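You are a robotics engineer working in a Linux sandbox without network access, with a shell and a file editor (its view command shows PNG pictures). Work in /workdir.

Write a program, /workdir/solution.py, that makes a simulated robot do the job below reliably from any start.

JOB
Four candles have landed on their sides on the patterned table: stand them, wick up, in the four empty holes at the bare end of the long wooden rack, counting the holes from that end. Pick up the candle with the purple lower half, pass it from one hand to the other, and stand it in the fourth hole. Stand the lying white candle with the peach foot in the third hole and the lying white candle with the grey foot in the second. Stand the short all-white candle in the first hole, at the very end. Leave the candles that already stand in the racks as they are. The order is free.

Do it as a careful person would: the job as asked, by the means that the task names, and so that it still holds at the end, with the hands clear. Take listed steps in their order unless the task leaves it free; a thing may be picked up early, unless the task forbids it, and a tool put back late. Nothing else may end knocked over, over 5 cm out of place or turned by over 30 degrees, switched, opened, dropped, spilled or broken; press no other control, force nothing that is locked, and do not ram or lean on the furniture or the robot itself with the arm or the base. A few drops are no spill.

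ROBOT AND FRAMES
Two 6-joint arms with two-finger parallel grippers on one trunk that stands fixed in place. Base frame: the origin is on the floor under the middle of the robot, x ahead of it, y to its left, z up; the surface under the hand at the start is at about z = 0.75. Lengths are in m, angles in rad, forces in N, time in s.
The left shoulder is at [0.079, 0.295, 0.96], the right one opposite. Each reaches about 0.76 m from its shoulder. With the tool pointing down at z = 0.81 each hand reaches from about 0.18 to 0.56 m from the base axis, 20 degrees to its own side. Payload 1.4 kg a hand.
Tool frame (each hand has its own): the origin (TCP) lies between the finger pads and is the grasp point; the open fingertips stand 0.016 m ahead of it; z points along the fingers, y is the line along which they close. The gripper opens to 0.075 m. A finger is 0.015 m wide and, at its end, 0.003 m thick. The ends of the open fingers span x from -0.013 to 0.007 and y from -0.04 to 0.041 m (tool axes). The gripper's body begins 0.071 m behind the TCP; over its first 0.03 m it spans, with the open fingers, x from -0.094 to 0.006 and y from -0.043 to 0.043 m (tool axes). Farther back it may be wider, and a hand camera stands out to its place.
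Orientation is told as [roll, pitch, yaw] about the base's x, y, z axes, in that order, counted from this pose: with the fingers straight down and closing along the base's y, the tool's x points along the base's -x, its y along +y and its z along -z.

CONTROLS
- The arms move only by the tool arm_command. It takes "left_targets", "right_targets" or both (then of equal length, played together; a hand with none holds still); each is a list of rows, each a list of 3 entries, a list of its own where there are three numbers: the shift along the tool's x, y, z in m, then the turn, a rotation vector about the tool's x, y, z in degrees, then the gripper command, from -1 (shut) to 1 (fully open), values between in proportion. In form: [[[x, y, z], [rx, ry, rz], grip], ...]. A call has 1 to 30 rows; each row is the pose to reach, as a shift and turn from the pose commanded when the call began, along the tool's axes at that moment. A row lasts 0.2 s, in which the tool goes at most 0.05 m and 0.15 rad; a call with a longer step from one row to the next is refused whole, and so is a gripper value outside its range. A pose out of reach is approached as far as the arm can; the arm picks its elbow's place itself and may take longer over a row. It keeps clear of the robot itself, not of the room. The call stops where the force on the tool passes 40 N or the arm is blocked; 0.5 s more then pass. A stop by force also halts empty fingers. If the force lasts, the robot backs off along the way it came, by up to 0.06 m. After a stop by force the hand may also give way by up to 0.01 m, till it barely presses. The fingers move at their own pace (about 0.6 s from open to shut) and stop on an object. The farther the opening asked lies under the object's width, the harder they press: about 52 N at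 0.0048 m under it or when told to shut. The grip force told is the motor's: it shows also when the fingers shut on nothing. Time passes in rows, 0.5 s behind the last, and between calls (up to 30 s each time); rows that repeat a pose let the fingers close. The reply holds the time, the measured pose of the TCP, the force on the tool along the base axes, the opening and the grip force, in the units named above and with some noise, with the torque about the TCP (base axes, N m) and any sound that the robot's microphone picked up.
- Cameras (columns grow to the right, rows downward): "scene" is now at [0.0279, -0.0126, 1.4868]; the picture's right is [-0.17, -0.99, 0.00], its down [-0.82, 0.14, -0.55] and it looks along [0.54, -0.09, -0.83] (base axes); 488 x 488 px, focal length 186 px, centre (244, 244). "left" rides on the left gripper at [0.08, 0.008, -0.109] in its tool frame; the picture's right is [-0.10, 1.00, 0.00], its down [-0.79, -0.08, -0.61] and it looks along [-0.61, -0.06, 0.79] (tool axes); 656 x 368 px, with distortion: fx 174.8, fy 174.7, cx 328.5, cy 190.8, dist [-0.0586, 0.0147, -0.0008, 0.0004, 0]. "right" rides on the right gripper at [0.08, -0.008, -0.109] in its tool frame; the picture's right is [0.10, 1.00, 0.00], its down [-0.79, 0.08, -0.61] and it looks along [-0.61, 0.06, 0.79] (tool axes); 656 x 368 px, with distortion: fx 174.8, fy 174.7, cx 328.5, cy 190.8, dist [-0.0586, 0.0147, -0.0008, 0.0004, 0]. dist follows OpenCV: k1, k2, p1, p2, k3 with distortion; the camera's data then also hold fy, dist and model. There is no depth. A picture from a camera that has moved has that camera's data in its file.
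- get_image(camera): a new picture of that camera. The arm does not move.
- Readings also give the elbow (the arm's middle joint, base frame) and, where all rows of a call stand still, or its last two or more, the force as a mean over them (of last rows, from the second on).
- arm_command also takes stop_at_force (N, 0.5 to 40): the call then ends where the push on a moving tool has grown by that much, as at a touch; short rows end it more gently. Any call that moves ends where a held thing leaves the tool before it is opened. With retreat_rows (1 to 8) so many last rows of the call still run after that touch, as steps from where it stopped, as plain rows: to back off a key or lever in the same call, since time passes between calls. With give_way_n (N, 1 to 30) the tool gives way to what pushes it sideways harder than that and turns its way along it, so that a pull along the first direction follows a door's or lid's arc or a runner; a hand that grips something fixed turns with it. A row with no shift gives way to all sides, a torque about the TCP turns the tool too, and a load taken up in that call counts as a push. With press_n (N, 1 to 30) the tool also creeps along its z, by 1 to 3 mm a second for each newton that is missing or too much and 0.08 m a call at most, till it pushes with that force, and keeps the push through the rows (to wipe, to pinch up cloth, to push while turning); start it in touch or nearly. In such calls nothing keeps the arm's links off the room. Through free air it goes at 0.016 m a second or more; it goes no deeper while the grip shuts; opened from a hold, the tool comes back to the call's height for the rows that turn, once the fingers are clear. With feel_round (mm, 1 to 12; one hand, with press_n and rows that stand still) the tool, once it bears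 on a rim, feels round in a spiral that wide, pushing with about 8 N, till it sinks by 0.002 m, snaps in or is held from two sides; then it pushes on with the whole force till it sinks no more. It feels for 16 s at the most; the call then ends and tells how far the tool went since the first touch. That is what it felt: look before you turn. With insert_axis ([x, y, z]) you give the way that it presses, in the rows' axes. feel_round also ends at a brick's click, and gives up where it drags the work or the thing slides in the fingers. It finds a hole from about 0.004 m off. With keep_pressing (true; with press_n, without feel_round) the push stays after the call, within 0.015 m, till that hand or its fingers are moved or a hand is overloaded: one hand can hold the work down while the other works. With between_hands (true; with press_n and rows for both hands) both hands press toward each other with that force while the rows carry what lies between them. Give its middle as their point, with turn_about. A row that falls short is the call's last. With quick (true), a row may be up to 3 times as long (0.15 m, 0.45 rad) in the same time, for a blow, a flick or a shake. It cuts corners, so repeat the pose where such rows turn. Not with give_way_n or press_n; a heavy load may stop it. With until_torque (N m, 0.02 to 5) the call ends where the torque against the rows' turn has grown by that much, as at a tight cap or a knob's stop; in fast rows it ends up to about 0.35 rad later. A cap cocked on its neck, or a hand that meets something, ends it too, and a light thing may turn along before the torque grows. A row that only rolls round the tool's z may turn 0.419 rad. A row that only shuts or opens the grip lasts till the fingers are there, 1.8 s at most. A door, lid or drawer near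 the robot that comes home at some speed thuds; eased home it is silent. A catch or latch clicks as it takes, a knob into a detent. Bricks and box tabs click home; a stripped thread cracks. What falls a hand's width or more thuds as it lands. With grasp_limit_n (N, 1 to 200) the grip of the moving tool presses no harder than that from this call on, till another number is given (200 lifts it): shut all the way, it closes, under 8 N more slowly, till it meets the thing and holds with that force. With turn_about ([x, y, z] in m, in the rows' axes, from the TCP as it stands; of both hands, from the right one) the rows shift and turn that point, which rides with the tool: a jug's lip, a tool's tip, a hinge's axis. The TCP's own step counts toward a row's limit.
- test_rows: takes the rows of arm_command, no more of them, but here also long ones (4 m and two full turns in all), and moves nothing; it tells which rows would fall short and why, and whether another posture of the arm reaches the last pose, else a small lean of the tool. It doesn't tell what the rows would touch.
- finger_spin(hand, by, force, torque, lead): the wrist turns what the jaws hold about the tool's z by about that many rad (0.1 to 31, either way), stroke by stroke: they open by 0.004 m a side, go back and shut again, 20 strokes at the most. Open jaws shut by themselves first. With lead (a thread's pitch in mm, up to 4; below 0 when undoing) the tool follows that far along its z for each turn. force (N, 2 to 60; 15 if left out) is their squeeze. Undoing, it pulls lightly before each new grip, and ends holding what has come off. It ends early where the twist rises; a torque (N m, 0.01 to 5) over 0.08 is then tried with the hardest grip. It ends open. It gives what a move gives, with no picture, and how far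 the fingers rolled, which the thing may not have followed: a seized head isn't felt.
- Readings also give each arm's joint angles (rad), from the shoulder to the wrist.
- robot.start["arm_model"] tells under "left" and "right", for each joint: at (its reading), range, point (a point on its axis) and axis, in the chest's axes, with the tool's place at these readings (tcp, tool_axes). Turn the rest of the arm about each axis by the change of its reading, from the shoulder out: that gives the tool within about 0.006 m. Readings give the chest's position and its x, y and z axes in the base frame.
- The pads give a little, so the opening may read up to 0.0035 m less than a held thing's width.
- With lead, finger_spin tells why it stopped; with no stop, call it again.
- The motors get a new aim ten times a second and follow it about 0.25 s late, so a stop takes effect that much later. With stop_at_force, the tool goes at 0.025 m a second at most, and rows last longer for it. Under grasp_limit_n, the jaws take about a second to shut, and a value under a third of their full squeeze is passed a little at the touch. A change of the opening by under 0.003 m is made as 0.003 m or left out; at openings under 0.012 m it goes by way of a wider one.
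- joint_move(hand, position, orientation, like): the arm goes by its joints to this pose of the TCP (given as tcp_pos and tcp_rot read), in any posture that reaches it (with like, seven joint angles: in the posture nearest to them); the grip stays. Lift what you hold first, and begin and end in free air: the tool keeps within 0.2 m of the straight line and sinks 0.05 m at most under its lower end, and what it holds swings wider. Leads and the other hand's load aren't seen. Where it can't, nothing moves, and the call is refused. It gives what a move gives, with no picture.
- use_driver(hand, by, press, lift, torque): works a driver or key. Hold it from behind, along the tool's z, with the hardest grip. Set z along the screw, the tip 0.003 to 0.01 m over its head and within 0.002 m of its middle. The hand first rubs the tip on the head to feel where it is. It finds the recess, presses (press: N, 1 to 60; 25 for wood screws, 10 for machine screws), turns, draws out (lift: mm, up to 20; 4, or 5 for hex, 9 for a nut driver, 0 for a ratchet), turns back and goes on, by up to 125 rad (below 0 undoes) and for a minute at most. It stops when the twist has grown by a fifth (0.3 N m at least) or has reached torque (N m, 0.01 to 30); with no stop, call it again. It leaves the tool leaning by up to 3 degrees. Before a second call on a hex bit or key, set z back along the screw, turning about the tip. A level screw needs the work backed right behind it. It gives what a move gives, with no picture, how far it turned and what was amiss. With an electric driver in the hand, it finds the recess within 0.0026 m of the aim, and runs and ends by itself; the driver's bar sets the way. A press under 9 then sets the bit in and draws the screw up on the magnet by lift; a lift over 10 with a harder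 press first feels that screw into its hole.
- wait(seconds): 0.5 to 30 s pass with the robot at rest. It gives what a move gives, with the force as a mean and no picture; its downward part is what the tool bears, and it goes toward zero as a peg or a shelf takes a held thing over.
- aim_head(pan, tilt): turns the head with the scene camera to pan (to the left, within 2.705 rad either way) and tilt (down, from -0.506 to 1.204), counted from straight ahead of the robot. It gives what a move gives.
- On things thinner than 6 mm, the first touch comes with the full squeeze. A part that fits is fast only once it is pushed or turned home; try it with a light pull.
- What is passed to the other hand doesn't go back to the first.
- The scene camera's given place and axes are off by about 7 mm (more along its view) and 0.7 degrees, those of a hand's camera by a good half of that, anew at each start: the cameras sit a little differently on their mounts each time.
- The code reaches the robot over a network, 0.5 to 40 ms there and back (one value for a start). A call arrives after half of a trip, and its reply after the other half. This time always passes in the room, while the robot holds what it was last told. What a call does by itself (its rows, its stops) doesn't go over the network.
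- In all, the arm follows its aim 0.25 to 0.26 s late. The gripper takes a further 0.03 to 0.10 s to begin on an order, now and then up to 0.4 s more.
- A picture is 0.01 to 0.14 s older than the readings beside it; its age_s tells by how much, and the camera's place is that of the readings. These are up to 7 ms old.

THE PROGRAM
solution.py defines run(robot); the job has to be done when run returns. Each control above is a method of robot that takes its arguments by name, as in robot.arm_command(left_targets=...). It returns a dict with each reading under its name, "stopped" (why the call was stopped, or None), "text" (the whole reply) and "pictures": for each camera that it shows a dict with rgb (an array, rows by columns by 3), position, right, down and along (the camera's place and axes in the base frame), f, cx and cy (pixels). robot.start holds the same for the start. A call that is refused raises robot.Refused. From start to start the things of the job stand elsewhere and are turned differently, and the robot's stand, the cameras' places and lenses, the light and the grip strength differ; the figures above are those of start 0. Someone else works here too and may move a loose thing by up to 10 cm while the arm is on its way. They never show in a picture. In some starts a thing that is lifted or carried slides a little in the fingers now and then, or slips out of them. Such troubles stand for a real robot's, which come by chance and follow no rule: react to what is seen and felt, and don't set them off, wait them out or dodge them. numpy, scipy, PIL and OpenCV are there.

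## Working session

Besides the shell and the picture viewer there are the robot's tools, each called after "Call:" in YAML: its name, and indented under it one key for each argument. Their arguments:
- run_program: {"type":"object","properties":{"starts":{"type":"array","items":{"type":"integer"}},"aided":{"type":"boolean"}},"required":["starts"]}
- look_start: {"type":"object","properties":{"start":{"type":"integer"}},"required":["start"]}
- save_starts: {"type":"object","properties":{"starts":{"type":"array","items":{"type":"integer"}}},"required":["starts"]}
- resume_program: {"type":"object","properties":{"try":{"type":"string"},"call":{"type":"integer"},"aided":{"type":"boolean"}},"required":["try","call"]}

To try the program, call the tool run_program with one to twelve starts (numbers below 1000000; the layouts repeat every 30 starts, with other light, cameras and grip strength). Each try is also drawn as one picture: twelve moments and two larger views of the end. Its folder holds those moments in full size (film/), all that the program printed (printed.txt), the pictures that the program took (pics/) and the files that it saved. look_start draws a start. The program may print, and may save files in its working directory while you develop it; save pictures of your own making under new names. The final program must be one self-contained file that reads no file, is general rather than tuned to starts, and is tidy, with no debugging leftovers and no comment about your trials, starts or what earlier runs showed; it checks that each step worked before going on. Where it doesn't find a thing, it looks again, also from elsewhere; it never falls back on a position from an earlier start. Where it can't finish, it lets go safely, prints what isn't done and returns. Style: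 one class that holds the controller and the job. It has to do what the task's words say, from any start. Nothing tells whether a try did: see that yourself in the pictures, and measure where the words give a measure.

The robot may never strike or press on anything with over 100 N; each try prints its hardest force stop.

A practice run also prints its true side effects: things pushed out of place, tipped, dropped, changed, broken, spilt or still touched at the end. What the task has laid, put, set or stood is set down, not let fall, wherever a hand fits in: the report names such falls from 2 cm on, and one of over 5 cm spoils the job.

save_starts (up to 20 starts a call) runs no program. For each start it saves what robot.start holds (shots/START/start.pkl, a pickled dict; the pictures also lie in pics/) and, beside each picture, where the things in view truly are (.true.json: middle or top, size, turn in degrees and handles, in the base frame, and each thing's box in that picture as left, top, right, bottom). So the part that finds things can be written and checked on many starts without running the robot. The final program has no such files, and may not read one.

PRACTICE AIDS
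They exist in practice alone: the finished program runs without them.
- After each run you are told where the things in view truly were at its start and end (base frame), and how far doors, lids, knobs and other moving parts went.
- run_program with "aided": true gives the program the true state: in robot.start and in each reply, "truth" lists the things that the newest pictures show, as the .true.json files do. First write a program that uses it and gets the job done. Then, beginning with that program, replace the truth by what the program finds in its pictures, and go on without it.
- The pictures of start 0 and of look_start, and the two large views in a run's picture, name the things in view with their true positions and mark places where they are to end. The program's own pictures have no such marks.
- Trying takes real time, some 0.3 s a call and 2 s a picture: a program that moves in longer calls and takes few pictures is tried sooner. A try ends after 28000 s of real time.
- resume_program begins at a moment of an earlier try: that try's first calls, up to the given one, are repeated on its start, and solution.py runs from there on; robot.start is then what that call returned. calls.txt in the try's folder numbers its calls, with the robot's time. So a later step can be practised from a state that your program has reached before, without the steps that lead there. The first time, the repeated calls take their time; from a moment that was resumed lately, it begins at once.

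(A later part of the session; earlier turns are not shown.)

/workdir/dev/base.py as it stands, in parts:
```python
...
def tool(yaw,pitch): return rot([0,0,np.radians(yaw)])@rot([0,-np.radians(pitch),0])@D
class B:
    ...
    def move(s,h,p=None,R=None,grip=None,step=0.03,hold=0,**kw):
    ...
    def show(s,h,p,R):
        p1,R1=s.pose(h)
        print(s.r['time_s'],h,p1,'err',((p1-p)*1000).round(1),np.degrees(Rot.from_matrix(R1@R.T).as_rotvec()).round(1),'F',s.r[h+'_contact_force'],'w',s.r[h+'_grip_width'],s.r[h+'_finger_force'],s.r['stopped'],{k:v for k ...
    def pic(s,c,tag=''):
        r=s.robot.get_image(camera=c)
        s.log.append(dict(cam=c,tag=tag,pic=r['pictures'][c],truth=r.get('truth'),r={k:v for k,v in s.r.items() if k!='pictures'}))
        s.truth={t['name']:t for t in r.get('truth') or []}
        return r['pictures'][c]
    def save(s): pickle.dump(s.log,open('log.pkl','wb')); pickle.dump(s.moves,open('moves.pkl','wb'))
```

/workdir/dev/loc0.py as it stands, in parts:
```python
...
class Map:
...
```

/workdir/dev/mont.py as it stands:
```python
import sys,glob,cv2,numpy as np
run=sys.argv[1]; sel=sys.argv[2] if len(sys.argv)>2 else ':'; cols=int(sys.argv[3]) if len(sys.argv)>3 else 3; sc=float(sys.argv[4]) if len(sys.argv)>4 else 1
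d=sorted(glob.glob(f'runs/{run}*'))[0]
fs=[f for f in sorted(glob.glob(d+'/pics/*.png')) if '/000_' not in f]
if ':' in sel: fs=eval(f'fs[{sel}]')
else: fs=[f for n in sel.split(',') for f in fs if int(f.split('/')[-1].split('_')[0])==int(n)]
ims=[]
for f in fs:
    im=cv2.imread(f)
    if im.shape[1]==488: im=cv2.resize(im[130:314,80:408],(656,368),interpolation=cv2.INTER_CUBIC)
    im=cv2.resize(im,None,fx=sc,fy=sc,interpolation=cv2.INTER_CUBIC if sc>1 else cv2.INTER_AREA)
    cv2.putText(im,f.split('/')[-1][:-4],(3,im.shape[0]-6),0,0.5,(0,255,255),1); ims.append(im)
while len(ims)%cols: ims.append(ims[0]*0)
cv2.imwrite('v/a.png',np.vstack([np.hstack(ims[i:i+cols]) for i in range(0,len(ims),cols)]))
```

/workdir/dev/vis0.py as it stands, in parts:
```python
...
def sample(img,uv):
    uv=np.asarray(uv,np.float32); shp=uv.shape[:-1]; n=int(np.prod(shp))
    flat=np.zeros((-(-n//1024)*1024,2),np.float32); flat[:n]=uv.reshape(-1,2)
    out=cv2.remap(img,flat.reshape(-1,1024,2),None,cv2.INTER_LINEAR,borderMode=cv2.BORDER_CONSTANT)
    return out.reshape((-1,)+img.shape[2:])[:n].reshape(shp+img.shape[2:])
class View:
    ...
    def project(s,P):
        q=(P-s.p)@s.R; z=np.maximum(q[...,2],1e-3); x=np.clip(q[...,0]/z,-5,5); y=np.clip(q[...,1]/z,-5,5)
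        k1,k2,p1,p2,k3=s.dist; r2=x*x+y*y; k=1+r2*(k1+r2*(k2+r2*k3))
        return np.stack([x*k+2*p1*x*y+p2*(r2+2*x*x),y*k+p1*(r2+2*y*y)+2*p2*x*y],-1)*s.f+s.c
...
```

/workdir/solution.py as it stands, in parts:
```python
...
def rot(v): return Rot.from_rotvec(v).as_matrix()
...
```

```bash
cd /workdir; cat > dev/side.py <<'E'
from loc0 import *
D=np.diag([-1.,1,-1])
log=pickle.load(open('runs/005_start4/log.pkl','rb'))
M=Map(View(log[0]['pic']))
ims=[]
for i,ax,off in [(1,0,0.04),(4,0,0.04),(5,1,-0.0),(7,1,-0.09)]:
    l=log[i]; v=View(l['pic'])
    p=np.array(l['r']['right_tcp_pos']); R=Rot.from_euler('xyz',l['r']['right_tcp_rot']).as_matrix()@D
    a,z=np.meshgrid(np.arange(-0.15,0.15,0.0005),np.arange(-0.25,0.05,0.0005))
    Q=np.stack([a,a*0+off,z] if ax==0 else [a*0+off,a,z],-1)
    im=sample(v.rgb,v.project(p+Q@R.T))[...,::-1]; im=(255*(im/255)**0.6).astype(np.uint8).copy()
    for k in range(0,600,100): cv2.line(im,(k,0),(k,600),(0,0,255),1); cv2.line(im,(0,k),(600,k),(0,0,255),1)
    ims.append(im)
cv2.imwrite('v/a.png',np.vstack([np.hstack(ims[:2]),np.hstack(ims[2:])]))
E
python3 dev/side.py
```

```text
(no output)
```

View /workdir/v/a.png

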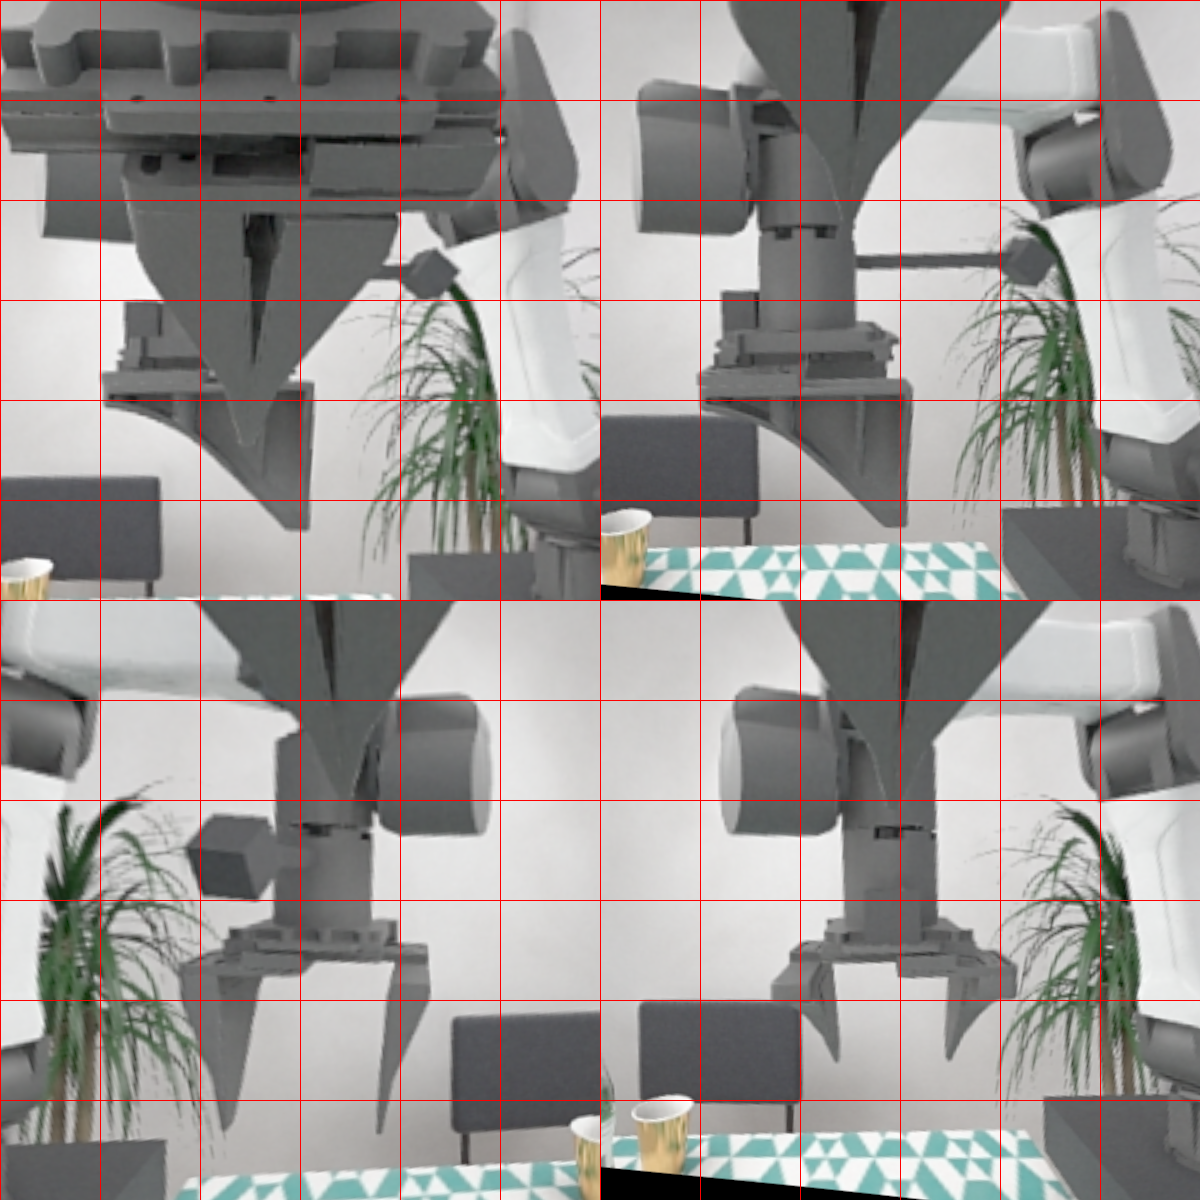

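```bash
cd /workdir; cat dev/base.py > solution.py; cat >> solution.py <<'E'
def run(robot):
    s=B(robot); T={t['name']:t for t in robot.start['truth']}
    s.move('left',[0.25,0.45,1.0],tool(0,0))
    s.move('right',[0.25,-0.45,1.0],tool(0,0))
    s.r=robot.aim_head(pan=0,tilt=1.0); s.pic('scene','survey')
    c=np.array(T['short candle']['centre']); foot=c-[0.0865,0,0]
    a=20; L=0.072
    g=foot+[L,0,0.006]
    R=tool(0,-a)
    def tr():
        t=s.truth.get('short candle'); print('   ',t['centre'],t['tilt'],t['yaw'],t['foot_top_z']); return t
    s.move('right',g+[0,0,0.15],tool(0,0)); s.pic('right','high')
    s.move('right',g+[0,0,0.04],R,grip=0.4); s.pic('right','pre2')
    for dz in [0.005,0,-0.003,-0.006,-0.009,-0.012]:
        s.move('right',g+[0,0,dz],R); s.pic('right','touch')
    s.move('right',g+[0,0,-0.004],R)
    s.move('right',grip=-1); s.pic('right','shut'); tr()
    s.move('right',g+[0,0,0.02],R); s.pic('right','lift0'); tr()
    s.move('right',g+[-0.01,0,0.08],tool(0,-5)); s.pic('right','lift'); tr()
    if s.r['right_grip_width']<0.01: return s.save()
    s.move('right',g+[0.06,-0.03,0.2],tool(25,60)); s.pic('right','up'); tr()
    h=np.array(T['last free rack hole']['top']); h[2]=0.797
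    R=tool(25,90-a)
    s.move('right',h+[0,0,L+0.03],R); s.pic('right','hover'); tr()
    s.move('left',h+[-0.16,0.1,0.15],tool(-30,60),grip=-1); s.pic('left','obs')
    s.move('left',h+[-0.07,0.06,0.11],tool(-35,60)); s.pic('left','obs'); s.pic('scene')
    p=h+[0,0,L+0.02]
    for i in range(4):
        s.move('right',p,R); s.pic('right','hover'); t=tr(); s.pic('left','obs')
        p=p+np.r_[(h-t['centre'])[:2]*0.7,-0.003]
    for i in range(12):
        p=p-[0,0,0.003]
        s.move('right',p,R); s.pic('right','ins'); tr(); s.pic('left','obs')
    s.r=robot.arm_command(right_targets=[[[0,0,0],[0,0,0],-1]]*2,press_n=6,feel_round=6,insert_axis=(R.T@[0,0,-1]).tolist())
    s.show('right',p,R); s.pic('right','ins'); tr(); s.pic('left','obs')
    s.save()
E
```

```text
(no output)
```

Call:
run_program:
  starts: [4]
  aided: true

```text
start 4: the program ran to its end; ended at 21 s after 27 calls; force stops 0; side effects: none; picture: runs/006_start4/film.png
truly, at the start (base frame, m): lilac dipped candle middle [0.383, -0.15, 0.761], turned 90.0 degrees; third free rack hole top [0.482, 0.068, 0.773], turned 90.0 degrees; drying block middle [1.587, -1.065, 0.823], turned 86.0 degrees; peach dipped candle middle [0.349, 0.167, 0.761], turned 90.0 degrees; fourth free rack hole top [0.512, 0.018, 0.773], turned 90.0 degrees; grey dipped candle middle [0.349, 0.067, 0.761], turned 90.0 degrees; fifth free rack hole top [0.482, -0.032, 0.773], turned 90.0 degrees; short candle middle [0.357, -0.05, 0.761], turned 90.0 degrees; last free rack hole top [0.512, -0.082, 0.773], turned 90.0 degrees; gold dot candle middle [0.512, 0.118, 0.886], turned -150.0 degrees; mint dipped candle middle [0.499, 0.231, 0.875], turned 161.0 degrees; dotted candle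 middle [0.475, 0.267, 0.875], turned 159.0 degrees; end drying rack middle [0.498, 0.15, 0.773], turned 90.0 degrees; copper painted candle middle [0.497, 0.297, 0.876], turned 160.0 degrees; cloud pattern candle middle [0.472, 0.339, 0.875], turned 157.0 degrees; spotted candle middle [0.498, 0.364, 0.878], turned 159.0 degrees
truly, at the end (base frame, m): lilac dipped candle middle [0.383, -0.15, 0.761], turned 90.0 degrees; third free rack hole top [0.482, 0.068, 0.773], turned 90.0 degrees; drying block middle [1.587, -1.065, 0.823], turned 86.0 degrees; peach dipped candle middle [0.349, 0.167, 0.761], turned 90.0 degrees; fourth free rack hole top [0.512, 0.018, 0.773], turned 90.0 degrees; grey dipped candle middle [0.349, 0.067, 0.761], turned 90.0 degrees; short candle middle [0.3, -0.061, 0.761], turned -89.0 degrees; paint brush middle [0.402, 0.516, 0.809], turned -43.0 degrees; paint brush middle [0.397, 0.528, 0.804], turned -45.0 degrees; gold dot candle middle [0.512, 0.118, 0.886], turned -150.0 degrees; mobile phone middle [0.185, 0.468, 0.754], turned 92.0 degrees; ribbed glass middle [0.315, 0.597, 0.806], turned 90.0 degrees; end drying rack middle [0.498, 0.15, 0.773], turned 90.0 degrees; paint brush middle [0.392, 0.629, 0.821], turned -10.0 degrees; paint brush middle [0.399, 0.624, 0.828], turned -7.0 degrees; paint brush middle [0.407, 0.626, 0.824], turned -4.0 degrees
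2.7 left [0.2471 0.4505 1.0006] err [-2.9  0.5  0.6] [ 0.6 -0.1  0.4] F [-3.3, -2.8, -3.9] w 0.075 0.1 None {}
5.5 right [ 0.2476 -0.4492  0.9984] err [-2.4  0.8 -1.6] [-0.4  0.  -0.3] F [-3.3, 1.9, -3.0] w 0.075 0.1 None {}
10.2 right [ 0.3432 -0.048   0.9198] err [0.7 2.  2.8] [ 0.6 -0.1  0.1] F [-7.0, -5.5, -2.3] w 0.075 0.1 None {}
11.5 right [ 0.3441 -0.049   0.8092] err [1.6 1.  2.2] [ 0.1 -0.7 -0. ] F [-4.7, -1.8, 1.4] w 0.053 0.0 None {}
12.5 right [ 0.3449 -0.0486  0.7774] err [2.4 1.4 5.4] [ 0.2 -0.9 -0.1] F [-1.4, -0.4, 1.7] w 0.053 0.1 None {}
13.3 right [ 0.3453 -0.0483  0.7727] err [2.8 1.7 5.7] [ 0.2 -0.9 -0.1] F [-0.3, 0.6, 2.5] w 0.053 0.1 None {}
14.1 right [ 0.345  -0.0486  0.7711] err [2.5 1.4 7.1] [ 0.1 -0.8 -0. ] F [-1.2, -1.1, 3.3] w 0.053 0.0 None {}
14.8 right [ 0.3448 -0.0483  0.7709] err [2.3 1.7 9.9] [ 0.3 -0.7 -0.2] F [3.1, 2.7, 3.3] w 0.053 0.1 None {}
15.6 right [ 0.3445 -0.0482  0.7706] err [ 2.   1.8 12.6] [ 0.4 -0.6 -0.2] F [2.3, 0.7, 5.2] w 0.053 0.0 None {}
16.4 right [ 0.3446 -0.0483  0.77  ] err [ 2.1  1.7 15. ] [ 0.5 -0.5 -0.2] F [-0.3, -0.5, 5.0] w 0.0528 0.1 None {}
17.1 right [ 0.3449 -0.0481  0.7709] err [2.4 1.9 7.9] [ 0.5 -0.5 -0.2] F [0.3, 1.1, 2.4] w 0.053 0.1 None {}
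18.6 right [ 0.3443 -0.0484  0.77  ] err [1.8 1.6 7. ] [ 0.4 -0.4 -0.3] F [-0.1, 0.4, 2.0] w 0.0203 55.1 None {}
    [0.296, -0.053, 0.762] 90 -91.0 [0.748, 0.775]
19.3 right [ 0.3389 -0.0523  0.7772] err [-3.6 -2.3 -9.8] [-0.6  1.  -0.2] F [3.0, 2.6, -4.4] w 0.0203 56.0 None {}
    [0.29, -0.057, 0.769] 91 -91.0 [0.755, 0.783]
21.3 right [ 0.3327 -0.0515  0.8423] err [ 0.2 -1.5 -4.7] [-0.4  0.8  0.3] F [-1.0, -0.4, 0.1] w 0.0 43.0 stopped in row 3 (right hand): the held thing left the tool; the commanded pose is now the measured one {'stopped in row 3 (right hand)': 'the held thing left the tool; the commanded pose is now the measured one'}
    [0.3, -0.061, 0.761] 90 -89.0 [0.748, 0.774]
```

```bash
cd /workdir; ls runs/006_start4/pics/*.png | tr '\n' ' '; python3 -c "
import pickle
for l in pickle.load(open('runs/006_start4/log.pkl','rb')): print(l['tag'],[t for t in l['truth'] if t['name']=='short candle'])
"; python3 dev/mont.py 006 1: 3 0.9
```

```text
runs/006_start4/pics/000_left.png runs/006_start4/pics/000_right.png runs/006_start4/pics/000_scene.png runs/006_start4/pics/005_scene.png runs/006_start4/pics/007_right.png runs/006_start4/pics/009_right.png runs/006_start4/pics/012_right.png runs/006_start4/pics/014_right.png runs/006_start4/pics/016_right.png runs/006_start4/pics/018_right.png runs/006_start4/pics/020_right.png runs/006_start4/pics/022_right.png runs/006_start4/pics/026_right.png runs/006_start4/pics/028_right.png runs/006_start4/pics/030_right.png survey [{'name': 'short candle', 'centre': [0.357, -0.05, 0.761], 'size': [0.022, 0.022, 0.173], 'yaw': 90.0, 'tilt': 90, 'foot_top_z': [0.748, 0.774]}]
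high [{'name': 'short candle', 'centre': [0.357, -0.05, 0.761], 'size': [0.022, 0.022, 0.173], 'yaw': 90.0, 'tilt': 90, 'foot_top_z': [0.748, 0.774]}]
pre2 [{'name': 'short candle', 'centre': [0.318, -0.071, 0.761], 'size': [0.022, 0.022, 0.173], 'yaw': -71.0, 'tilt': 90, 'foot_top_z': [0.746, 0.776]}]
touch [{'name': 'short candle', 'centre': [0.303, -0.077, 0.761], 'size': [0.022, 0.022, 0.173], 'yaw': -69.0, 'tilt': 90, 'foot_top_z': [0.747, 0.775]}]
touch [{'name': 'short candle', 'centre': [0.303, -0.077, 0.761], 'size': [0.022, 0.022, 0.173], 'yaw': -69.0, 'tilt': 90, 'foot_top_z': [0.747, 0.775]}]
touch [{'name': 'short candle', 'centre': [0.303, -0.077, 0.761], 'size': [0.022, 0.022, 0.173], 'yaw': -69.0, 'tilt': 90, 'foot_top_z': [0.747, 0.775]}]
touch [{'name': 'short candle', 'centre': [0.303, -0.077, 0.761], 'size': [0.022, 0.022, 0.173], 'yaw': -69.0, 'tilt': 90, 'foot_top_z': [0.747, 0.775]}]
touch [{'name': 'short candle', 'centre': [0.303, -0.077, 0.761], 'size': [0.022, 0.022, 0.173], 'yaw': -69.0, 'tilt': 90, 'foot_top_z': [0.747, 0.775]}]
touch [{'name': 'short candle', 'centre': [0.303, -0.077, 0.761], 'size': [0.022, 0.022, 0.173], 'yaw': -69.0, 'tilt': 90, 'foot_top_z': [0.747, 0.775]}]
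shut [{'name': 'short candle', 'centre': [0.296, -0.053, 0.762], 'size': [0.022, 0.022, 0.173], 'yaw': -91.0, 'tilt': 90, 'foot_top_z': [0.748, 0.775]}]
lift0 [{'name': 'short candle', 'centre': [0.29, -0.057, 0.769], 'size': [0.022, 0.022, 0.173], 'yaw': -91.0, 'tilt': 91, 'foot_top_z': [0.755, 0.783]}]
lift [{'name': 'short candle', 'centre': [0.3, -0.061, 0.761], 'size': [0.022, 0.022, 0.173], 'yaw': -89.0, 'tilt': 90, 'foot_top_z': [0.748, 0.774]}]
```

View /workdir/v/a.png

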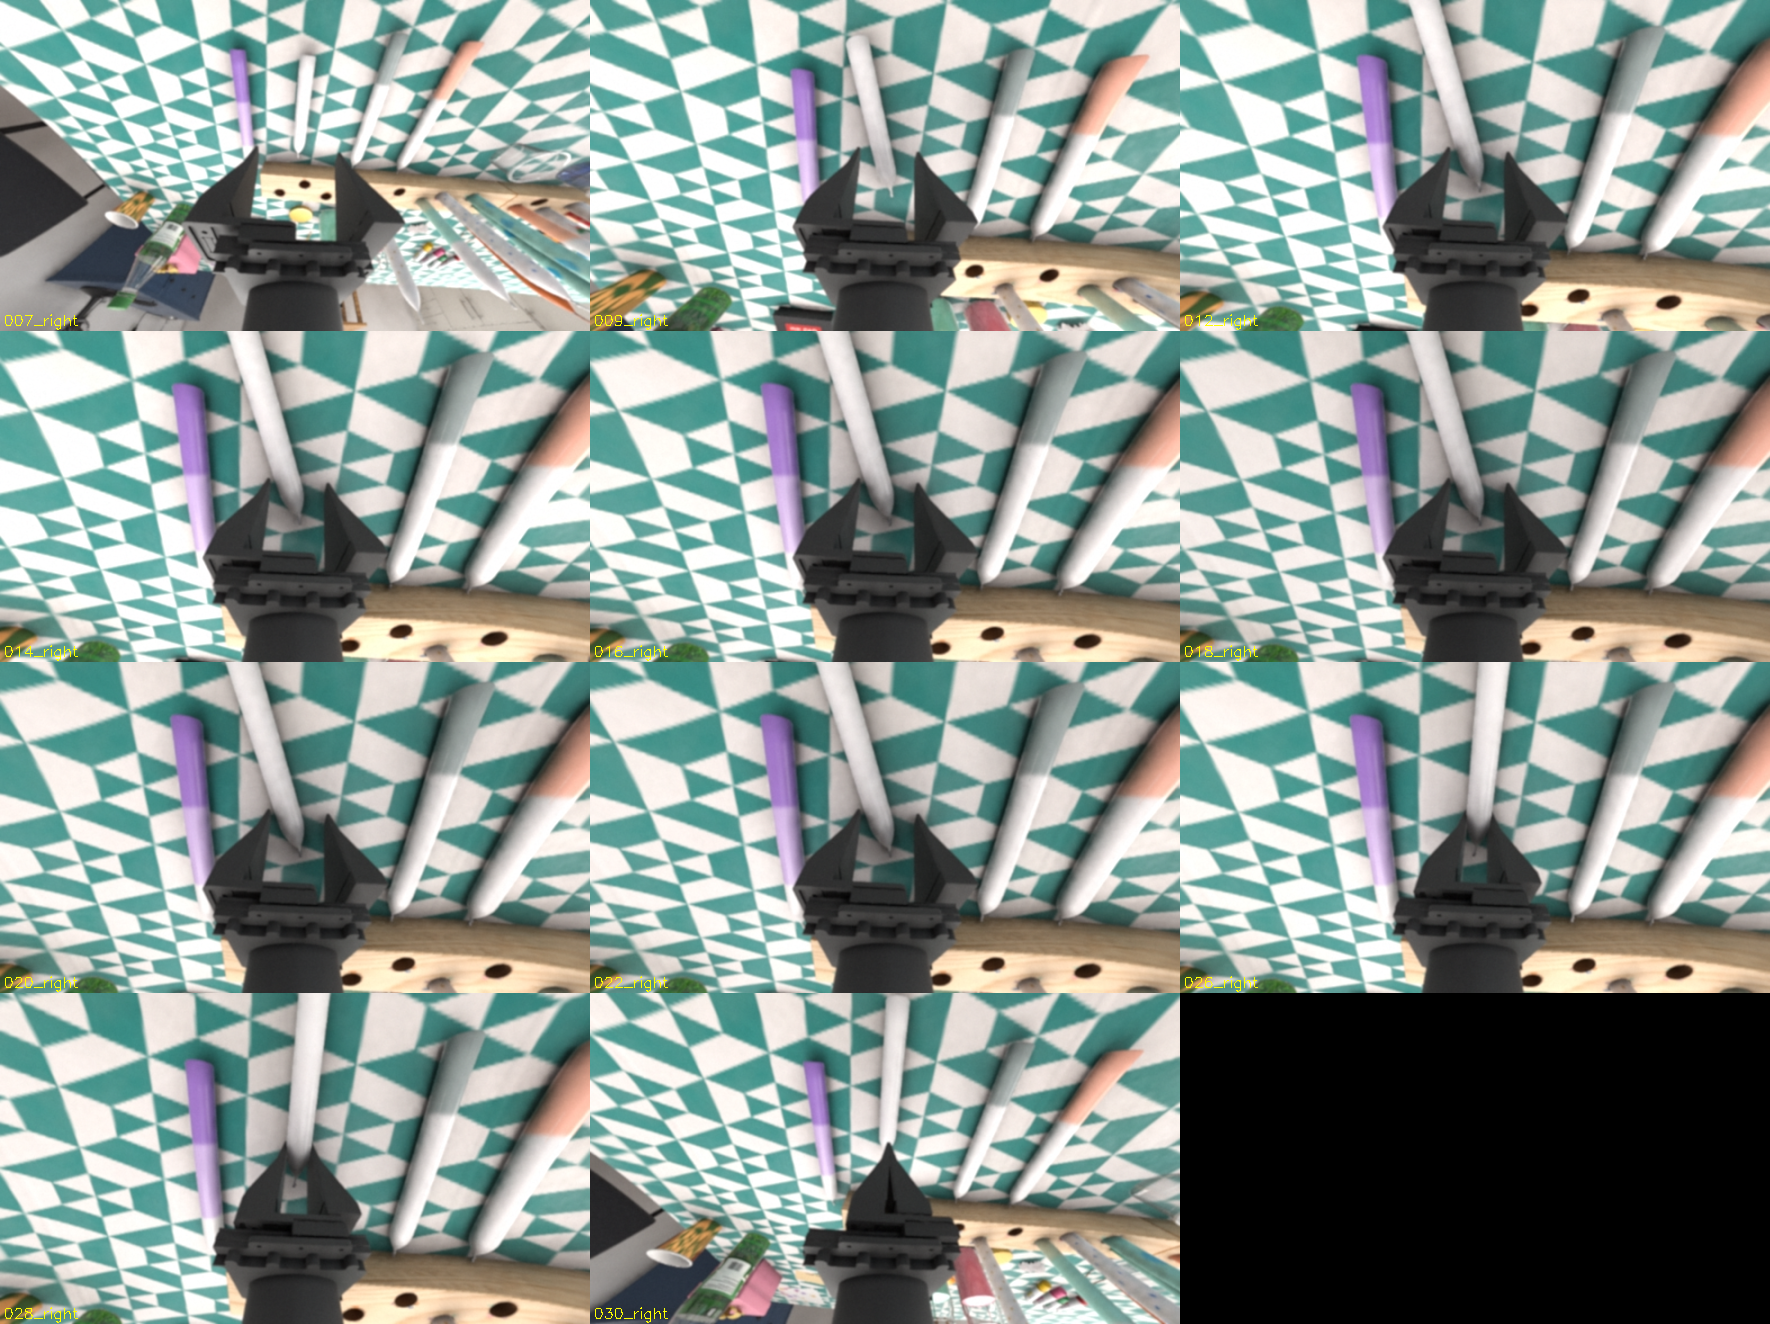

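```bash
cd /workdir; python3 - <<'E'
s=open('solution.py').read()
a=s.index("    s.move('right',g+[0,0,0.04],R,grip=0.4)"); b=s.index("    s.move('right',g+[0,0,-0.004],R)")
s=s[:a]+'''    for k in range(3):
        s.move('right',g+[0,0,0.04],R,grip=0.4); s.pic('right','pre2')
        s.move('right',g+[0,0,0.02],R,grip=0.4); s.pic('right','pre3'); t=tr()
        if np.linalg.norm(c-t['centre'])<0.002: break
        c=np.array(t['centre']); yw=(t['yaw']%180)-90; R=tool(yw,-a); g=c+rot([0,0,np.radians(yw)])@[L-0.0865,0,0.006]
'''+s[b:]
open('solution.py','w').write(s)
E
```

```text
(no output)
```

Call:
run_program:
  starts: [4,7]
  aided: true

```text
start 4: the program ran to its end; ended at 56 s after 77 calls; force stops 0; side effects: candle blank is still touched; picture: runs/007_start4/film.png
truly, at the start (base frame, m): lilac dipped candle middle [0.383, -0.15, 0.761], turned 90.0 degrees; third free rack hole top [0.482, 0.068, 0.773], turned 90.0 degrees; drying block middle [1.587, -1.065, 0.823], turned 86.0 degrees; peach dipped candle middle [0.349, 0.167, 0.761], turned 90.0 degrees; fourth free rack hole top [0.512, 0.018, 0.773], turned 90.0 degrees; grey dipped candle middle [0.349, 0.067, 0.761], turned 90.0 degrees; fifth free rack hole top [0.482, -0.032, 0.773], turned 90.0 degrees; short candle middle [0.357, -0.05, 0.761], turned 90.0 degrees; last free rack hole top [0.512, -0.082, 0.773], turned 90.0 degrees; gold dot candle middle [0.512, 0.118, 0.886], turned -150.0 degrees; mint dipped candle middle [0.499, 0.231, 0.875], turned 161.0 degrees; dotted candle middle [0.475, 0.267, 0.875], turned 159.0 degrees; end drying rack middle [0.498, 0.15, 0.773], turned 90.0 degrees; copper painted candle middle [0.497, 0.297, 0.876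], turned 160.0 degrees; cloud pattern candle middle [0.472, 0.339, 0.875], turned 157.0 degrees; spotted candle middle [0.498, 0.364, 0.878], turned 159.0 degrees
truly, at the end (base frame, m): lilac dipped candle middle [0.378, -0.153, 0.761], turned 90.0 degrees; third free rack hole top [0.485, 0.069, 0.773], turned 91.0 degrees; drying block middle [1.587, -1.065, 0.823], turned 86.0 degrees; peach dipped candle middle [0.349, 0.167, 0.761], turned 90.0 degrees; fourth free rack hole top [0.516, 0.019, 0.773], turned 91.0 degrees; grey dipped candle middle [0.349, 0.067, 0.761], turned 90.0 degrees; fifth free rack hole top [0.486, -0.031, 0.773], turned 91.0 degrees; short candle middle [0.521, -0.08, 0.86], turned 127.0 degrees; last free rack hole top [0.517, -0.081, 0.773], turned 91.0 degrees; gold dot candle middle [0.515, 0.119, 0.886], turned -149.0 degrees; mint jar lid middle [0.635, -0.025, 0.756], turned 90.0 degrees; mint lacquer jar middle [0.64, 0.06, 0.817], turned 90.0 degrees; end drying rack middle [0.501, 0.15, 0.773], turned 91.0 degrees; ink pad lid middle [0.716, -0.19, 0.764], turned 90.0 degrees; ink pad middle [0.716, -0.19, 0.758], turned 90.0 degrees; rubber stamp middle [0.75, -0.07, 0.788], turned 90.0 degrees
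4] err [2.3 1.8 2.4] [ 0.2 -0.1 -0. ] F [0.5, 1.0, 3.0] w 0.0205 56.0 None {}
    [0.516, -0.081, 0.883] 4 125.0 [0.795, 0.97]
29.2 right [ 0.5036 -0.0826  0.8859] err [3.5 2.9 5.9] [ 0.5 -0.7  0.1] F [4.2, 2.6, -1.5] w 0.0205 55.9 None {}
    [0.515, -0.081, 0.883] 3 125.0 [0.795, 0.97]
30.0 right [ 0.5024 -0.0831  0.8856] err [ 4.4  3.1 11.6] [ 0.8 -1.4  0.1] F [1.5, 0.6, 2.0] w 0.0205 55.6 None {}
    [0.514, -0.082, 0.883] 2 125.0 [0.796, 0.97]
30.8 right [ 0.5021 -0.0832  0.8824] err [ 4.1  3.  11.4] [ 0.8 -1.3  0.1] F [0.3, 0.5, 3.2] w 0.0205 56.5 None {}
    [0.514, -0.082, 0.88] 2 125.0 [0.793, 0.967]
31.6 right [ 0.502  -0.0824  0.8792] err [ 4.   3.8 11.2] [ 0.8 -1.3  0.2] F [-1.8, -0.5, 3.6] w 0.0205 56.3 None {}
    [0.514, -0.081, 0.877] 2 125.0 [0.789, 0.964]
32.4 right [ 0.5023 -0.0833  0.8756] err [ 4.3  2.9 10.6] [ 0.8 -1.2  0.1] F [0.4, -1.6, 2.7] w 0.0205 56.0 None {}
    [0.514, -0.081, 0.873] 2 125.0 [0.786, 0.96]
33.2 right [ 0.5021 -0.083   0.8723] err [ 4.1  3.2 10.3] [ 0.8 -1.2  0.1] F [-0.1, 0.8, 2.5] w 0.0205 55.7 None {}
    [0.514, -0.081, 0.87] 2 125.0 [0.783, 0.957]
34.1 right [ 0.5023 -0.0832  0.869 ] err [ 4.3  3.  10. ] [ 0.7 -1.1  0.2] F [1.7, 0.2, 2.5] w 0.0205 56.2 None {}
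    [0.514, -0.081, 0.866] 2 125.0 [0.779, 0.954]
34.9 right [ 0.5021 -0.0826  0.8663] err [ 4.1  3.6 10.3] [ 0.7 -1.1  0.3] F [0.5, 1.0, 1.7] w 0.0205 56.0 None {}
    [0.514, -0.081, 0.864] 2 125.0 [0.777, 0.951]
35.7 right [ 0.5025 -0.0826  0.8625] err [4.5 3.6 9.5] [ 0.7 -1.1  0.2] F [1.4, 0.6, 0.6] w 0.0205 56.0 None {}
    [0.514, -0.081, 0.86] 2 125.0 [0.773, 0.947]
36.5 right [ 0.5028 -0.0827  0.8622] err [ 4.8  3.5 12.2] [ 0.9 -1.4  0.2] F [0.0, 1.0, 3.4] w 0.0205 56.1 None {}
    [0.514, -0.081, 0.86] 2 125.0 [0.773, 0.947]
37.3 right [ 0.5034 -0.0826  0.8619] err [ 5.4  3.6 14.9] [ 1.1 -1.8  0.2] F [-1.4, 0.1, 5.5] w 0.0205 55.7 None {}
    [0.515, -0.081, 0.86] 2 125.0 [0.773, 0.947]
38.1 right [ 0.5032 -0.0816  0.8618] err [ 5.2  4.6 17.8] [ 1.2 -2.1  0.3] F [-0.3, -1.3, 4.6] w 0.0205 55.9 None {}
    [0.515, -0.081, 0.86] 1 125.0 [0.773, 0.947]
38.9 right [ 0.5043 -0.0822  0.8615] err [ 6.3  4.  20.5] [ 1.4 -2.6  0.1] F [-2.1, -1.3, 6.8] w 0.0205 56.0 None {}
    [0.516, -0.081, 0.86] 1 125.0 [0.773, 0.947]
55.9 right [ 0.5082 -0.0836  0.858 ] err [10.2  2.6 17. ] [ 4.6 -9.7  1.5] F [-2.3, 1.4, 9.7] w 0.0205 55.8 None {'the right tool went since the first touch': [0.0043, 0.0008, -0.0012]}
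    [0.521, -0.08, 0.86] 3 127.0 [0.773, 0.947]

start 7: the program ran to its end; ended at 54 s after 77 calls; force stops 0; side effects: candle blank is still touched; picture: runs/007_start7/film.png
truly, at the start (base frame, m): lilac dipped candle middle [0.383, -0.15, 0.761], turned 90.0 degrees; third free rack hole top [0.482, 0.068, 0.773], turned 90.0 degrees; drying block middle [1.676, -1.034, 0.823], turned 90.0 degrees; peach dipped candle middle [0.349, 0.167, 0.761], turned 90.0 degrees; fourth free rack hole top [0.512, 0.018, 0.773], turned 90.0 degrees; grey dipped candle middle [0.349, 0.067, 0.761], turned 90.0 degrees; fifth free rack hole top [0.482, -0.032, 0.773], turned 90.0 degrees; short candle middle [0.357, -0.05, 0.761], turned 90.0 degrees; last free rack hole top [0.512, -0.082, 0.773], turned 90.0 degrees; dotted candle middle [0.475, 0.267, 0.875], turned 159.0 degrees; mint dipped candle middle [0.499, 0.231, 0.875], turned 161.0 degrees; gold dot candle middle [0.512, 0.118, 0.886], turned -150.0 degrees; copper painted candle middle [0.497, 0.297, 0.876], turned 160.0 degrees; cloud pattern candle middle [0.472, 0.339, 0.875], turned 157.0 degrees; spotted candle middle [0.498, 0.364, 0.878], turned 159.0 degrees; end drying rack middle [0.498, 0.15, 0.773], turned 90.0 degrees
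truly, at the end (base frame, m): lilac dipped candle middle [0.378, -0.154, 0.761], turned 90.0 degrees; third free rack hole top [0.487, 0.069, 0.773], turned 91.0 degrees; drying block middle [1.676, -1.034, 0.823], turned 90.0 degrees; peach dipped candle middle [0.349, 0.167, 0.761], turned 90.0 degrees; fourth free rack hole top [0.517, 0.019, 0.773], turned 91.0 degrees; grey dipped candle middle [0.349, 0.067, 0.761], turned 90.0 degrees; fifth free rack hole top [0.488, -0.031, 0.773], turned 91.0 degrees; short candle middle [0.519, -0.077, 0.86], turned 125.0 degrees; last free rack hole top [0.519, -0.081, 0.773], turned 91.0 degrees; gold dot candle middle [0.516, 0.119, 0.886], turned -149.0 degrees; mint jar lid middle [0.635, -0.025, 0.756], turned 90.0 degrees; mint lacquer jar middle [0.64, 0.06, 0.817], turned 90.0 degrees; end drying rack middle [0.501, 0.15, 0.773], turned 91.0 degrees; ink pad lid middle [0.716, -0.19, 0.764], turned 90.0 degrees; ink pad middle [0.716, -0.19, 0.758], turned 90.0 degrees; rubber stamp middle [0.75, -0.07, 0.788], turned 90.0 degrees
 -0.0845  0.8828] err [-1.3  1.  -0.2] [-0.1  1.  -0.3] F [0.1, 0.5, 1.7] w 0.0206 51.7 None {}
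    [0.513, -0.082, 0.891] 2 127.0 [0.804, 0.978]
27.5 right [ 0.5065 -0.0847  0.8796] err [-1.3  0.8 -0.4] [-0.   0.9 -0.3] F [0.1, 2.2, 1.1] w 0.0206 52.1 None {}
    [0.512, -0.082, 0.888] 2 127.0 [0.801, 0.975]
28.2 right [ 0.5066 -0.0848  0.8754] err [-1.2  0.7  1.4] [ 0.1  0.7 -0.3] F [-0.7, 0.4, 3.3] w 0.0206 51.4 None {}
    [0.512, -0.082, 0.884] 2 127.0 [0.797, 0.971]
29.0 right [ 0.5079 -0.0842  0.8748] err [0.1 1.3 3.8] [ 0.3  0.2 -0.4] F [-1.4, -0.5, 2.4] w 0.0206 52.0 None {}
    [0.513, -0.081, 0.883] 2 127.0 [0.796, 0.971]
29.7 right [ 0.5077 -0.0837  0.8702] err [-0.1  1.8  2.2] [ 0.3  0.4 -0.2] F [0.7, 0.8, 1.9] w 0.0206 52.1 None {}
    [0.513, -0.081, 0.879] 2 127.0 [0.791, 0.966]
30.4 right [ 0.5076 -0.0836  0.8678] err [-0.2  1.9  2.8] [ 0.3  0.4 -0.2] F [0.1, 0.3, 2.0] w 0.0206 51.7 None {}
    [0.513, -0.081, 0.877] 2 127.0 [0.789, 0.964]
31.2 right [ 0.5078 -0.0834  0.8646] err [0.  2.1 2.6] [ 0.2  0.5 -0.2] F [-0.2, 1.4, 3.2] w 0.0206 51.9 None {}
    [0.513, -0.081, 0.873] 2 127.0 [0.786, 0.96]
31.9 right [ 0.5077 -0.0835  0.8615] err [-0.1  2.   2.5] [ 0.2  0.5 -0.2] F [-0.2, 0.9, 1.6] w 0.0206 52.1 None {}
    [0.513, -0.081, 0.87] 2 127.0 [0.783, 0.957]
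32.7 right [ 0.5076 -0.0833  0.859 ] err [-0.2  2.2  3. ] [ 0.2  0.5 -0.2] F [1.0, 0.4, 1.7] w 0.0206 52.3 None {}
    [0.513, -0.081, 0.867] 2 127.0 [0.78, 0.954]
33.4 right [ 0.5078 -0.0833  0.8555] err [0.  2.2 2.5] [ 0.2  0.5 -0.2] F [0.5, 0.9, 2.9] w 0.0206 51.6 None {}
    [0.513, -0.081, 0.864] 2 127.0 [0.777, 0.951]
34.1 right [ 0.5078 -0.0833  0.853 ] err [0.  2.2 3. ] [ 0.2  0.6 -0.2] F [0.1, 1.8, 2.6] w 0.0206 52.0 None {}
    [0.513, -0.081, 0.862] 2 127.0 [0.775, 0.949]
34.9 right [ 0.5083 -0.0827  0.8513] err [0.5 2.8 4.3] [ 0.3  0.4 -0.2] F [0.4, 1.3, 2.6] w 0.0206 51.6 None {}
    [0.514, -0.08, 0.86] 2 127.0 [0.773, 0.947]
35.6 right [ 0.5082 -0.0828  0.8508] err [0.4 2.7 6.8] [ 0.5 -0.2 -0.1] F [-1.7, -0.7, 6.1] w 0.0206 51.4 None {}
    [0.514, -0.08, 0.86] 1 127.0 [0.773, 0.947]
36.3 right [ 0.5094 -0.0826  0.8507] err [1.6 2.9 9.7] [ 0.7 -0.6 -0. ] F [-1.6, 0.5, 5.2] w 0.0206 52.1 None {}
    [0.515, -0.08, 0.86] 1 127.0 [0.773, 0.947]
54.3 right [ 0.5127 -0.0773  0.847 ] err [4.9 8.2 6. ] [ 2.9 -8.5 -1.7] F [-3.1, -1.2, 7.6] w 0.0206 52.2 None {'the right tool went since the first touch': [0.0022, 0.003, -0.001]}
    [0.519, -0.077, 0.86] 2 125.0 [0.773, 0.947]
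```

```bash
cd /workdir; python3 -c "
import pickle,glob
fs=[f for f in sorted(glob.glob('runs/007_start7/pics/*.png')) if '/000_' not in f]
for i,(f,l) in enumerate(zip(fs,pickle.load(open('runs/007_start7/log.pkl','rb')))): print(i,f[-14:],l['tag'],[(t['centre'],t['tilt']) for t in l['truth'] if t['name'] in ('short candle','lilac dipped candle')])
"; head -22 runs/007_start7/printed.txt | cut -c1-200; python3 dev/mont.py 007_start7 4:16 3 1
```

```text
0 /005_scene.png survey [([0.383, -0.15, 0.761], 90), ([0.357, -0.05, 0.761], 90)]
1 /007_right.png high [([0.383, -0.15, 0.761], 90), ([0.357, -0.05, 0.761], 90)]
2 /009_right.png pre2 [([0.383, -0.15, 0.761], 90), ([0.357, -0.05, 0.761], 90)]
3 /012_right.png pre3 [([0.383, -0.15, 0.761], 90), ([0.357, -0.05, 0.761], 90)]
4 /015_right.png shut [([0.383, -0.15, 0.761], 90), ([0.357, -0.051, 0.761], 90)]
5 /017_right.png lift0 [([0.383, -0.15, 0.761], 90), ([0.351, -0.054, 0.768], 91)]
6 /019_right.png lift [([0.383, -0.15, 0.761], 90), ([0.347, -0.054, 0.837], 76)]
7 /022_right.png up [([0.383, -0.15, 0.761], 90), ([0.407, -0.076, 0.967], 13)]
8 /024_right.png hover [([0.383, -0.15, 0.761], 90), ([0.512, -0.08, 0.903], 3)]
9 s/027_left.png obs [([0.383, -0.15, 0.761], 90), ([0.513, -0.08, 0.903], 3)]
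10 s/029_left.png obs [([0.383, -0.15, 0.761], 90), ([0.513, -0.08, 0.903], 3)]
11 /030_scene.png  [([0.383, -0.15, 0.761], 90), ([0.513, -0.08, 0.903], 3)]
12 /032_right.png hover [([0.383, -0.15, 0.761], 90), ([0.516, -0.079, 0.897], 2)]
13 s/033_left.png obs [([0.383, -0.15, 0.761], 90), ([0.516, -0.079, 0.897], 2)]
14 /035_right.png hover [([0.383, -0.15, 0.761], 90), ([0.513, -0.08, 0.894], 2)]
15 s/036_left.png obs [([0.383, -0.15, 0.761], 90), ([0.513, -0.08, 0.894], 2)]
16 /038_right.png hover [([0.383, -0.15, 0.761], 90), ([0.513, -0.082, 0.891], 2)]
17 s/039_left.png obs [([0.383, -0.15, 0.761], 90), ([0.513, -0.082, 0.891], 2)]
18 /041_right.png hover [([0.383, -0.15, 0.761], 90), ([0.512, -0.082, 0.888], 2)]
19 s/042_left.png obs [([0.383, -0.15, 0.761], 90), ([0.512, -0.082, 0.888], 2)]
20 /044_right.png ins [([0.383, -0.15, 0.761], 90), ([0.512, -0.082, 0.884], 2)]
21 s/045_left.png obs [([0.383, -0.15, 0.761], 90), ([0.512, -0.082, 0.884], 2)]
22 /047_right.png ins [([0.383, -0.15, 0.761], 90), ([0.513, -0.081, 0.883], 2)]
23 s/048_left.png obs [([0.383, -0.15, 0.761], 90), ([0.513, -0.081, 0.883], 2)]
24 /051_right.png ins [([0.383, -0.15, 0.761], 90), ([0.513, -0.081, 0.879], 2)]
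25 s/052_left.png obs [([0.383, -0.15, 0.761], 90), ([0.513, -0.081, 0.879], 2)]
26 /054_right.png ins [([0.383, -0.15, 0.761], 90), ([0.513, -0.081, 0.877], 2)]
27 s/055_left.png obs [([0.383, -0.15, 0.761], 90), ([0.513, -0.081, 0.877], 2)]
28 /057_right.png ins [([0.383, -0.15, 0.761], 90), ([0.513, -0.081, 0.873], 2)]
29 s/058_left.png obs [([0.383, -0.15, 0.761], 90), ([0.513, -0.081, 0.873], 2)]
30 /060_right.png ins [([0.383, -0.15, 0.761], 90), ([0.513, -0.081, 0.87], 2)]
31 s/061_left.png obs [([0.383, -0.15, 0.761], 90), ([0.513, -0.081, 0.87], 2)]
32 /063_right.png ins [([0.383, -0.15, 0.761], 90), ([0.513, -0.081, 0.867], 2)]
33 s/064_left.png obs [([0.383, -0.15, 0.761], 90), ([0.513, -0.081, 0.867], 2)]
34 /066_right.png ins [([0.383, -0.15, 0.761], 90), ([0.513, -0.081, 0.864], 2)]
35 s/067_left.png obs [([0.383, -0.15, 0.761], 90), ([0.513, -0.081, 0.864], 2)]
36 /069_right.png ins [([0.383, -0.15, 0.761], 90), ([0.513, -0.081, 0.862], 2)]
37 s/070_left.png obs [([0.383, -0.15, 0.761], 90), ([0.513, -0.081, 0.862], 2)]
38 /073_right.png ins [([0.383, -0.15, 0.761], 90), ([0.514, -0.08, 0.86], 2)]
39 s/074_left.png obs [([0.383, -0.15, 0.761], 90), ([0.514, -0.08, 0.86], 2)]
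40 /076_right.png ins [([0.383, -0.15, 0.761], 90), ([0.514, -0.08, 0.86], 1)]
41 s/077_left.png obs [([0.383, -0.15, 0.761], 90), ([0.514, -0.08, 0.86], 1)]
42 /079_right.png ins [([0.383, -0.15, 0.761], 90), ([0.515, -0.08, 0.86], 1)]
43 s/080_left.png obs [([0.383, -0.15, 0.761], 90), ([0.515, -0.08, 0.86], 1)]
44 /083_right.png ins [([0.378, -0.154, 0.761], 90), ([0.519, -0.077, 0.86], 2)]
45 s/084_left.png obs [([0.378, -0.154, 0.761], 90), ([0.519, -0.077, 0.86], 2)]
2.5 left [0.2485 0.4498 0.9998] err [-1.5 -0.2 -0.2] [ 0.6 -0.1  0.1] F [-3.4, -3.1, -3.2] w 0.075 0.0 None {}
5.0 right [ 0.249  -0.45    1.0008] err [-1.   0.   0.8] [-0.7 -0.1 -0.3] F [-0.3, 1.2, -0.2] w 0.075 0.0 None {}
9.4 right [ 0.3416 -0.0501  0.9193] err [-0.9 -0.1  2.3] [ 0.6 -0.  -0.1] F [-6.1, -6.5, -2.1] w 0.075 0.0 None {}
10.8 right [ 0.3415 -0.0497  0.8088] err [-1.   0.3  1.8] [-0.2 -0.5  0.2] F [-5.5, -3.8, 1.1] w 0.053 0.0 None {}
11.5 right [ 0.3443 -0.0488  0.7924] err [1.8 1.2 5.4] [ 0.  -0.9  0.2] F [-0.6, -0.6, 2.4] w 0.053 0.1 None {}
    [0.357, -0.05, 0.761] 90 90.0 [0.748, 0.774]
12.2 right [ 0.3431 -0.0488  0.7699] err [0.6 1.2 6.9] [-0.1 -0.7  0.2] F [-3.4, -2.3, 3.9] w 0.053 0.1 None {}
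13.3 right [ 0.3429 -0.0491  0.77  ] err [0.4 0.9 7. ] [-0.2 -0.7  0.2] F [0.6, 0.8, 2.2] w 0.0208 52.1 None {}
    [0.357, -0.051, 0.761] 90 90.0 [0.748, 0.774]
14.1 right [ 0.3381 -0.0526  0.7782] err [-4.4 -2.6 -8.8] [-0.9  0.8  0. ] F [5.6, 5.0, -3.7] w 0.0208 52.1 None {}
    [0.351, -0.054, 0.768] 91 90.0 [0.753, 0.783]
15.3 right [ 0.3329 -0.0515  0.8429] err [ 0.4 -1.5 -4.1] [-0.4  0.5 -0.1] F [6.8, 4.0, -1.6] w 0.0206 51.9 None {}
    [0.347, -0.054, 0.837] 76 93.0 [0.804, 0.87]
18.0 right [ 0.4003 -0.0803  0.9612] err [-2.2 -0.3 -5.8] [-0.8  1.  -0.2] F [3.7, 3.5, 1.5] w 0.0206 52.3 None {}
    [0.407, -0.076, 0.967] 13 127.0 [0.879, 1.054]
19.5 right [ 0.507  -0.0833  0.8953] err [-5.  -1.3 -3.7] [-0.4  1.4 -0.3] F [-5.0, -2.5, 2.7] w 0.0206 51.9 None {}
    [0.512, -0.08, 0.903] 3 127.0 [0.816, 0.991]
23.2 left [0.35   0.0205 0.9464] err [-2.   2.5 -0.6] [0.2 0.6 0.2] F [2.5, -0.6, 1.4] w 0.0 40.1 None {}
24.6 left [ 0.4393 -0.0215  0.9086] err [-2.7  0.5  1.6] [-0.1  0.   0.3] F [-4.9, 3.5, 0.4] w 0.0 40.3 None {}
25.3 right [ 0.5102 -0.0818  0.8886] err [-1.8  0.2 -0.4] [-0.1  0.9 -0.4] F [1.7, 1.7, 1.7] w 0.0206 52.2 None {}
    [0.516, -0.079, 0.897] 2 127.0 [0.81, 0.984]
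26.0 right [ 0.5076 -0.0835  0.886 ] err [-1.6  0.6  0. ] [-0.   0.8 -0.2] F [0.7, 1.8, 2.3] w 0.0206 52.2 None {}
```

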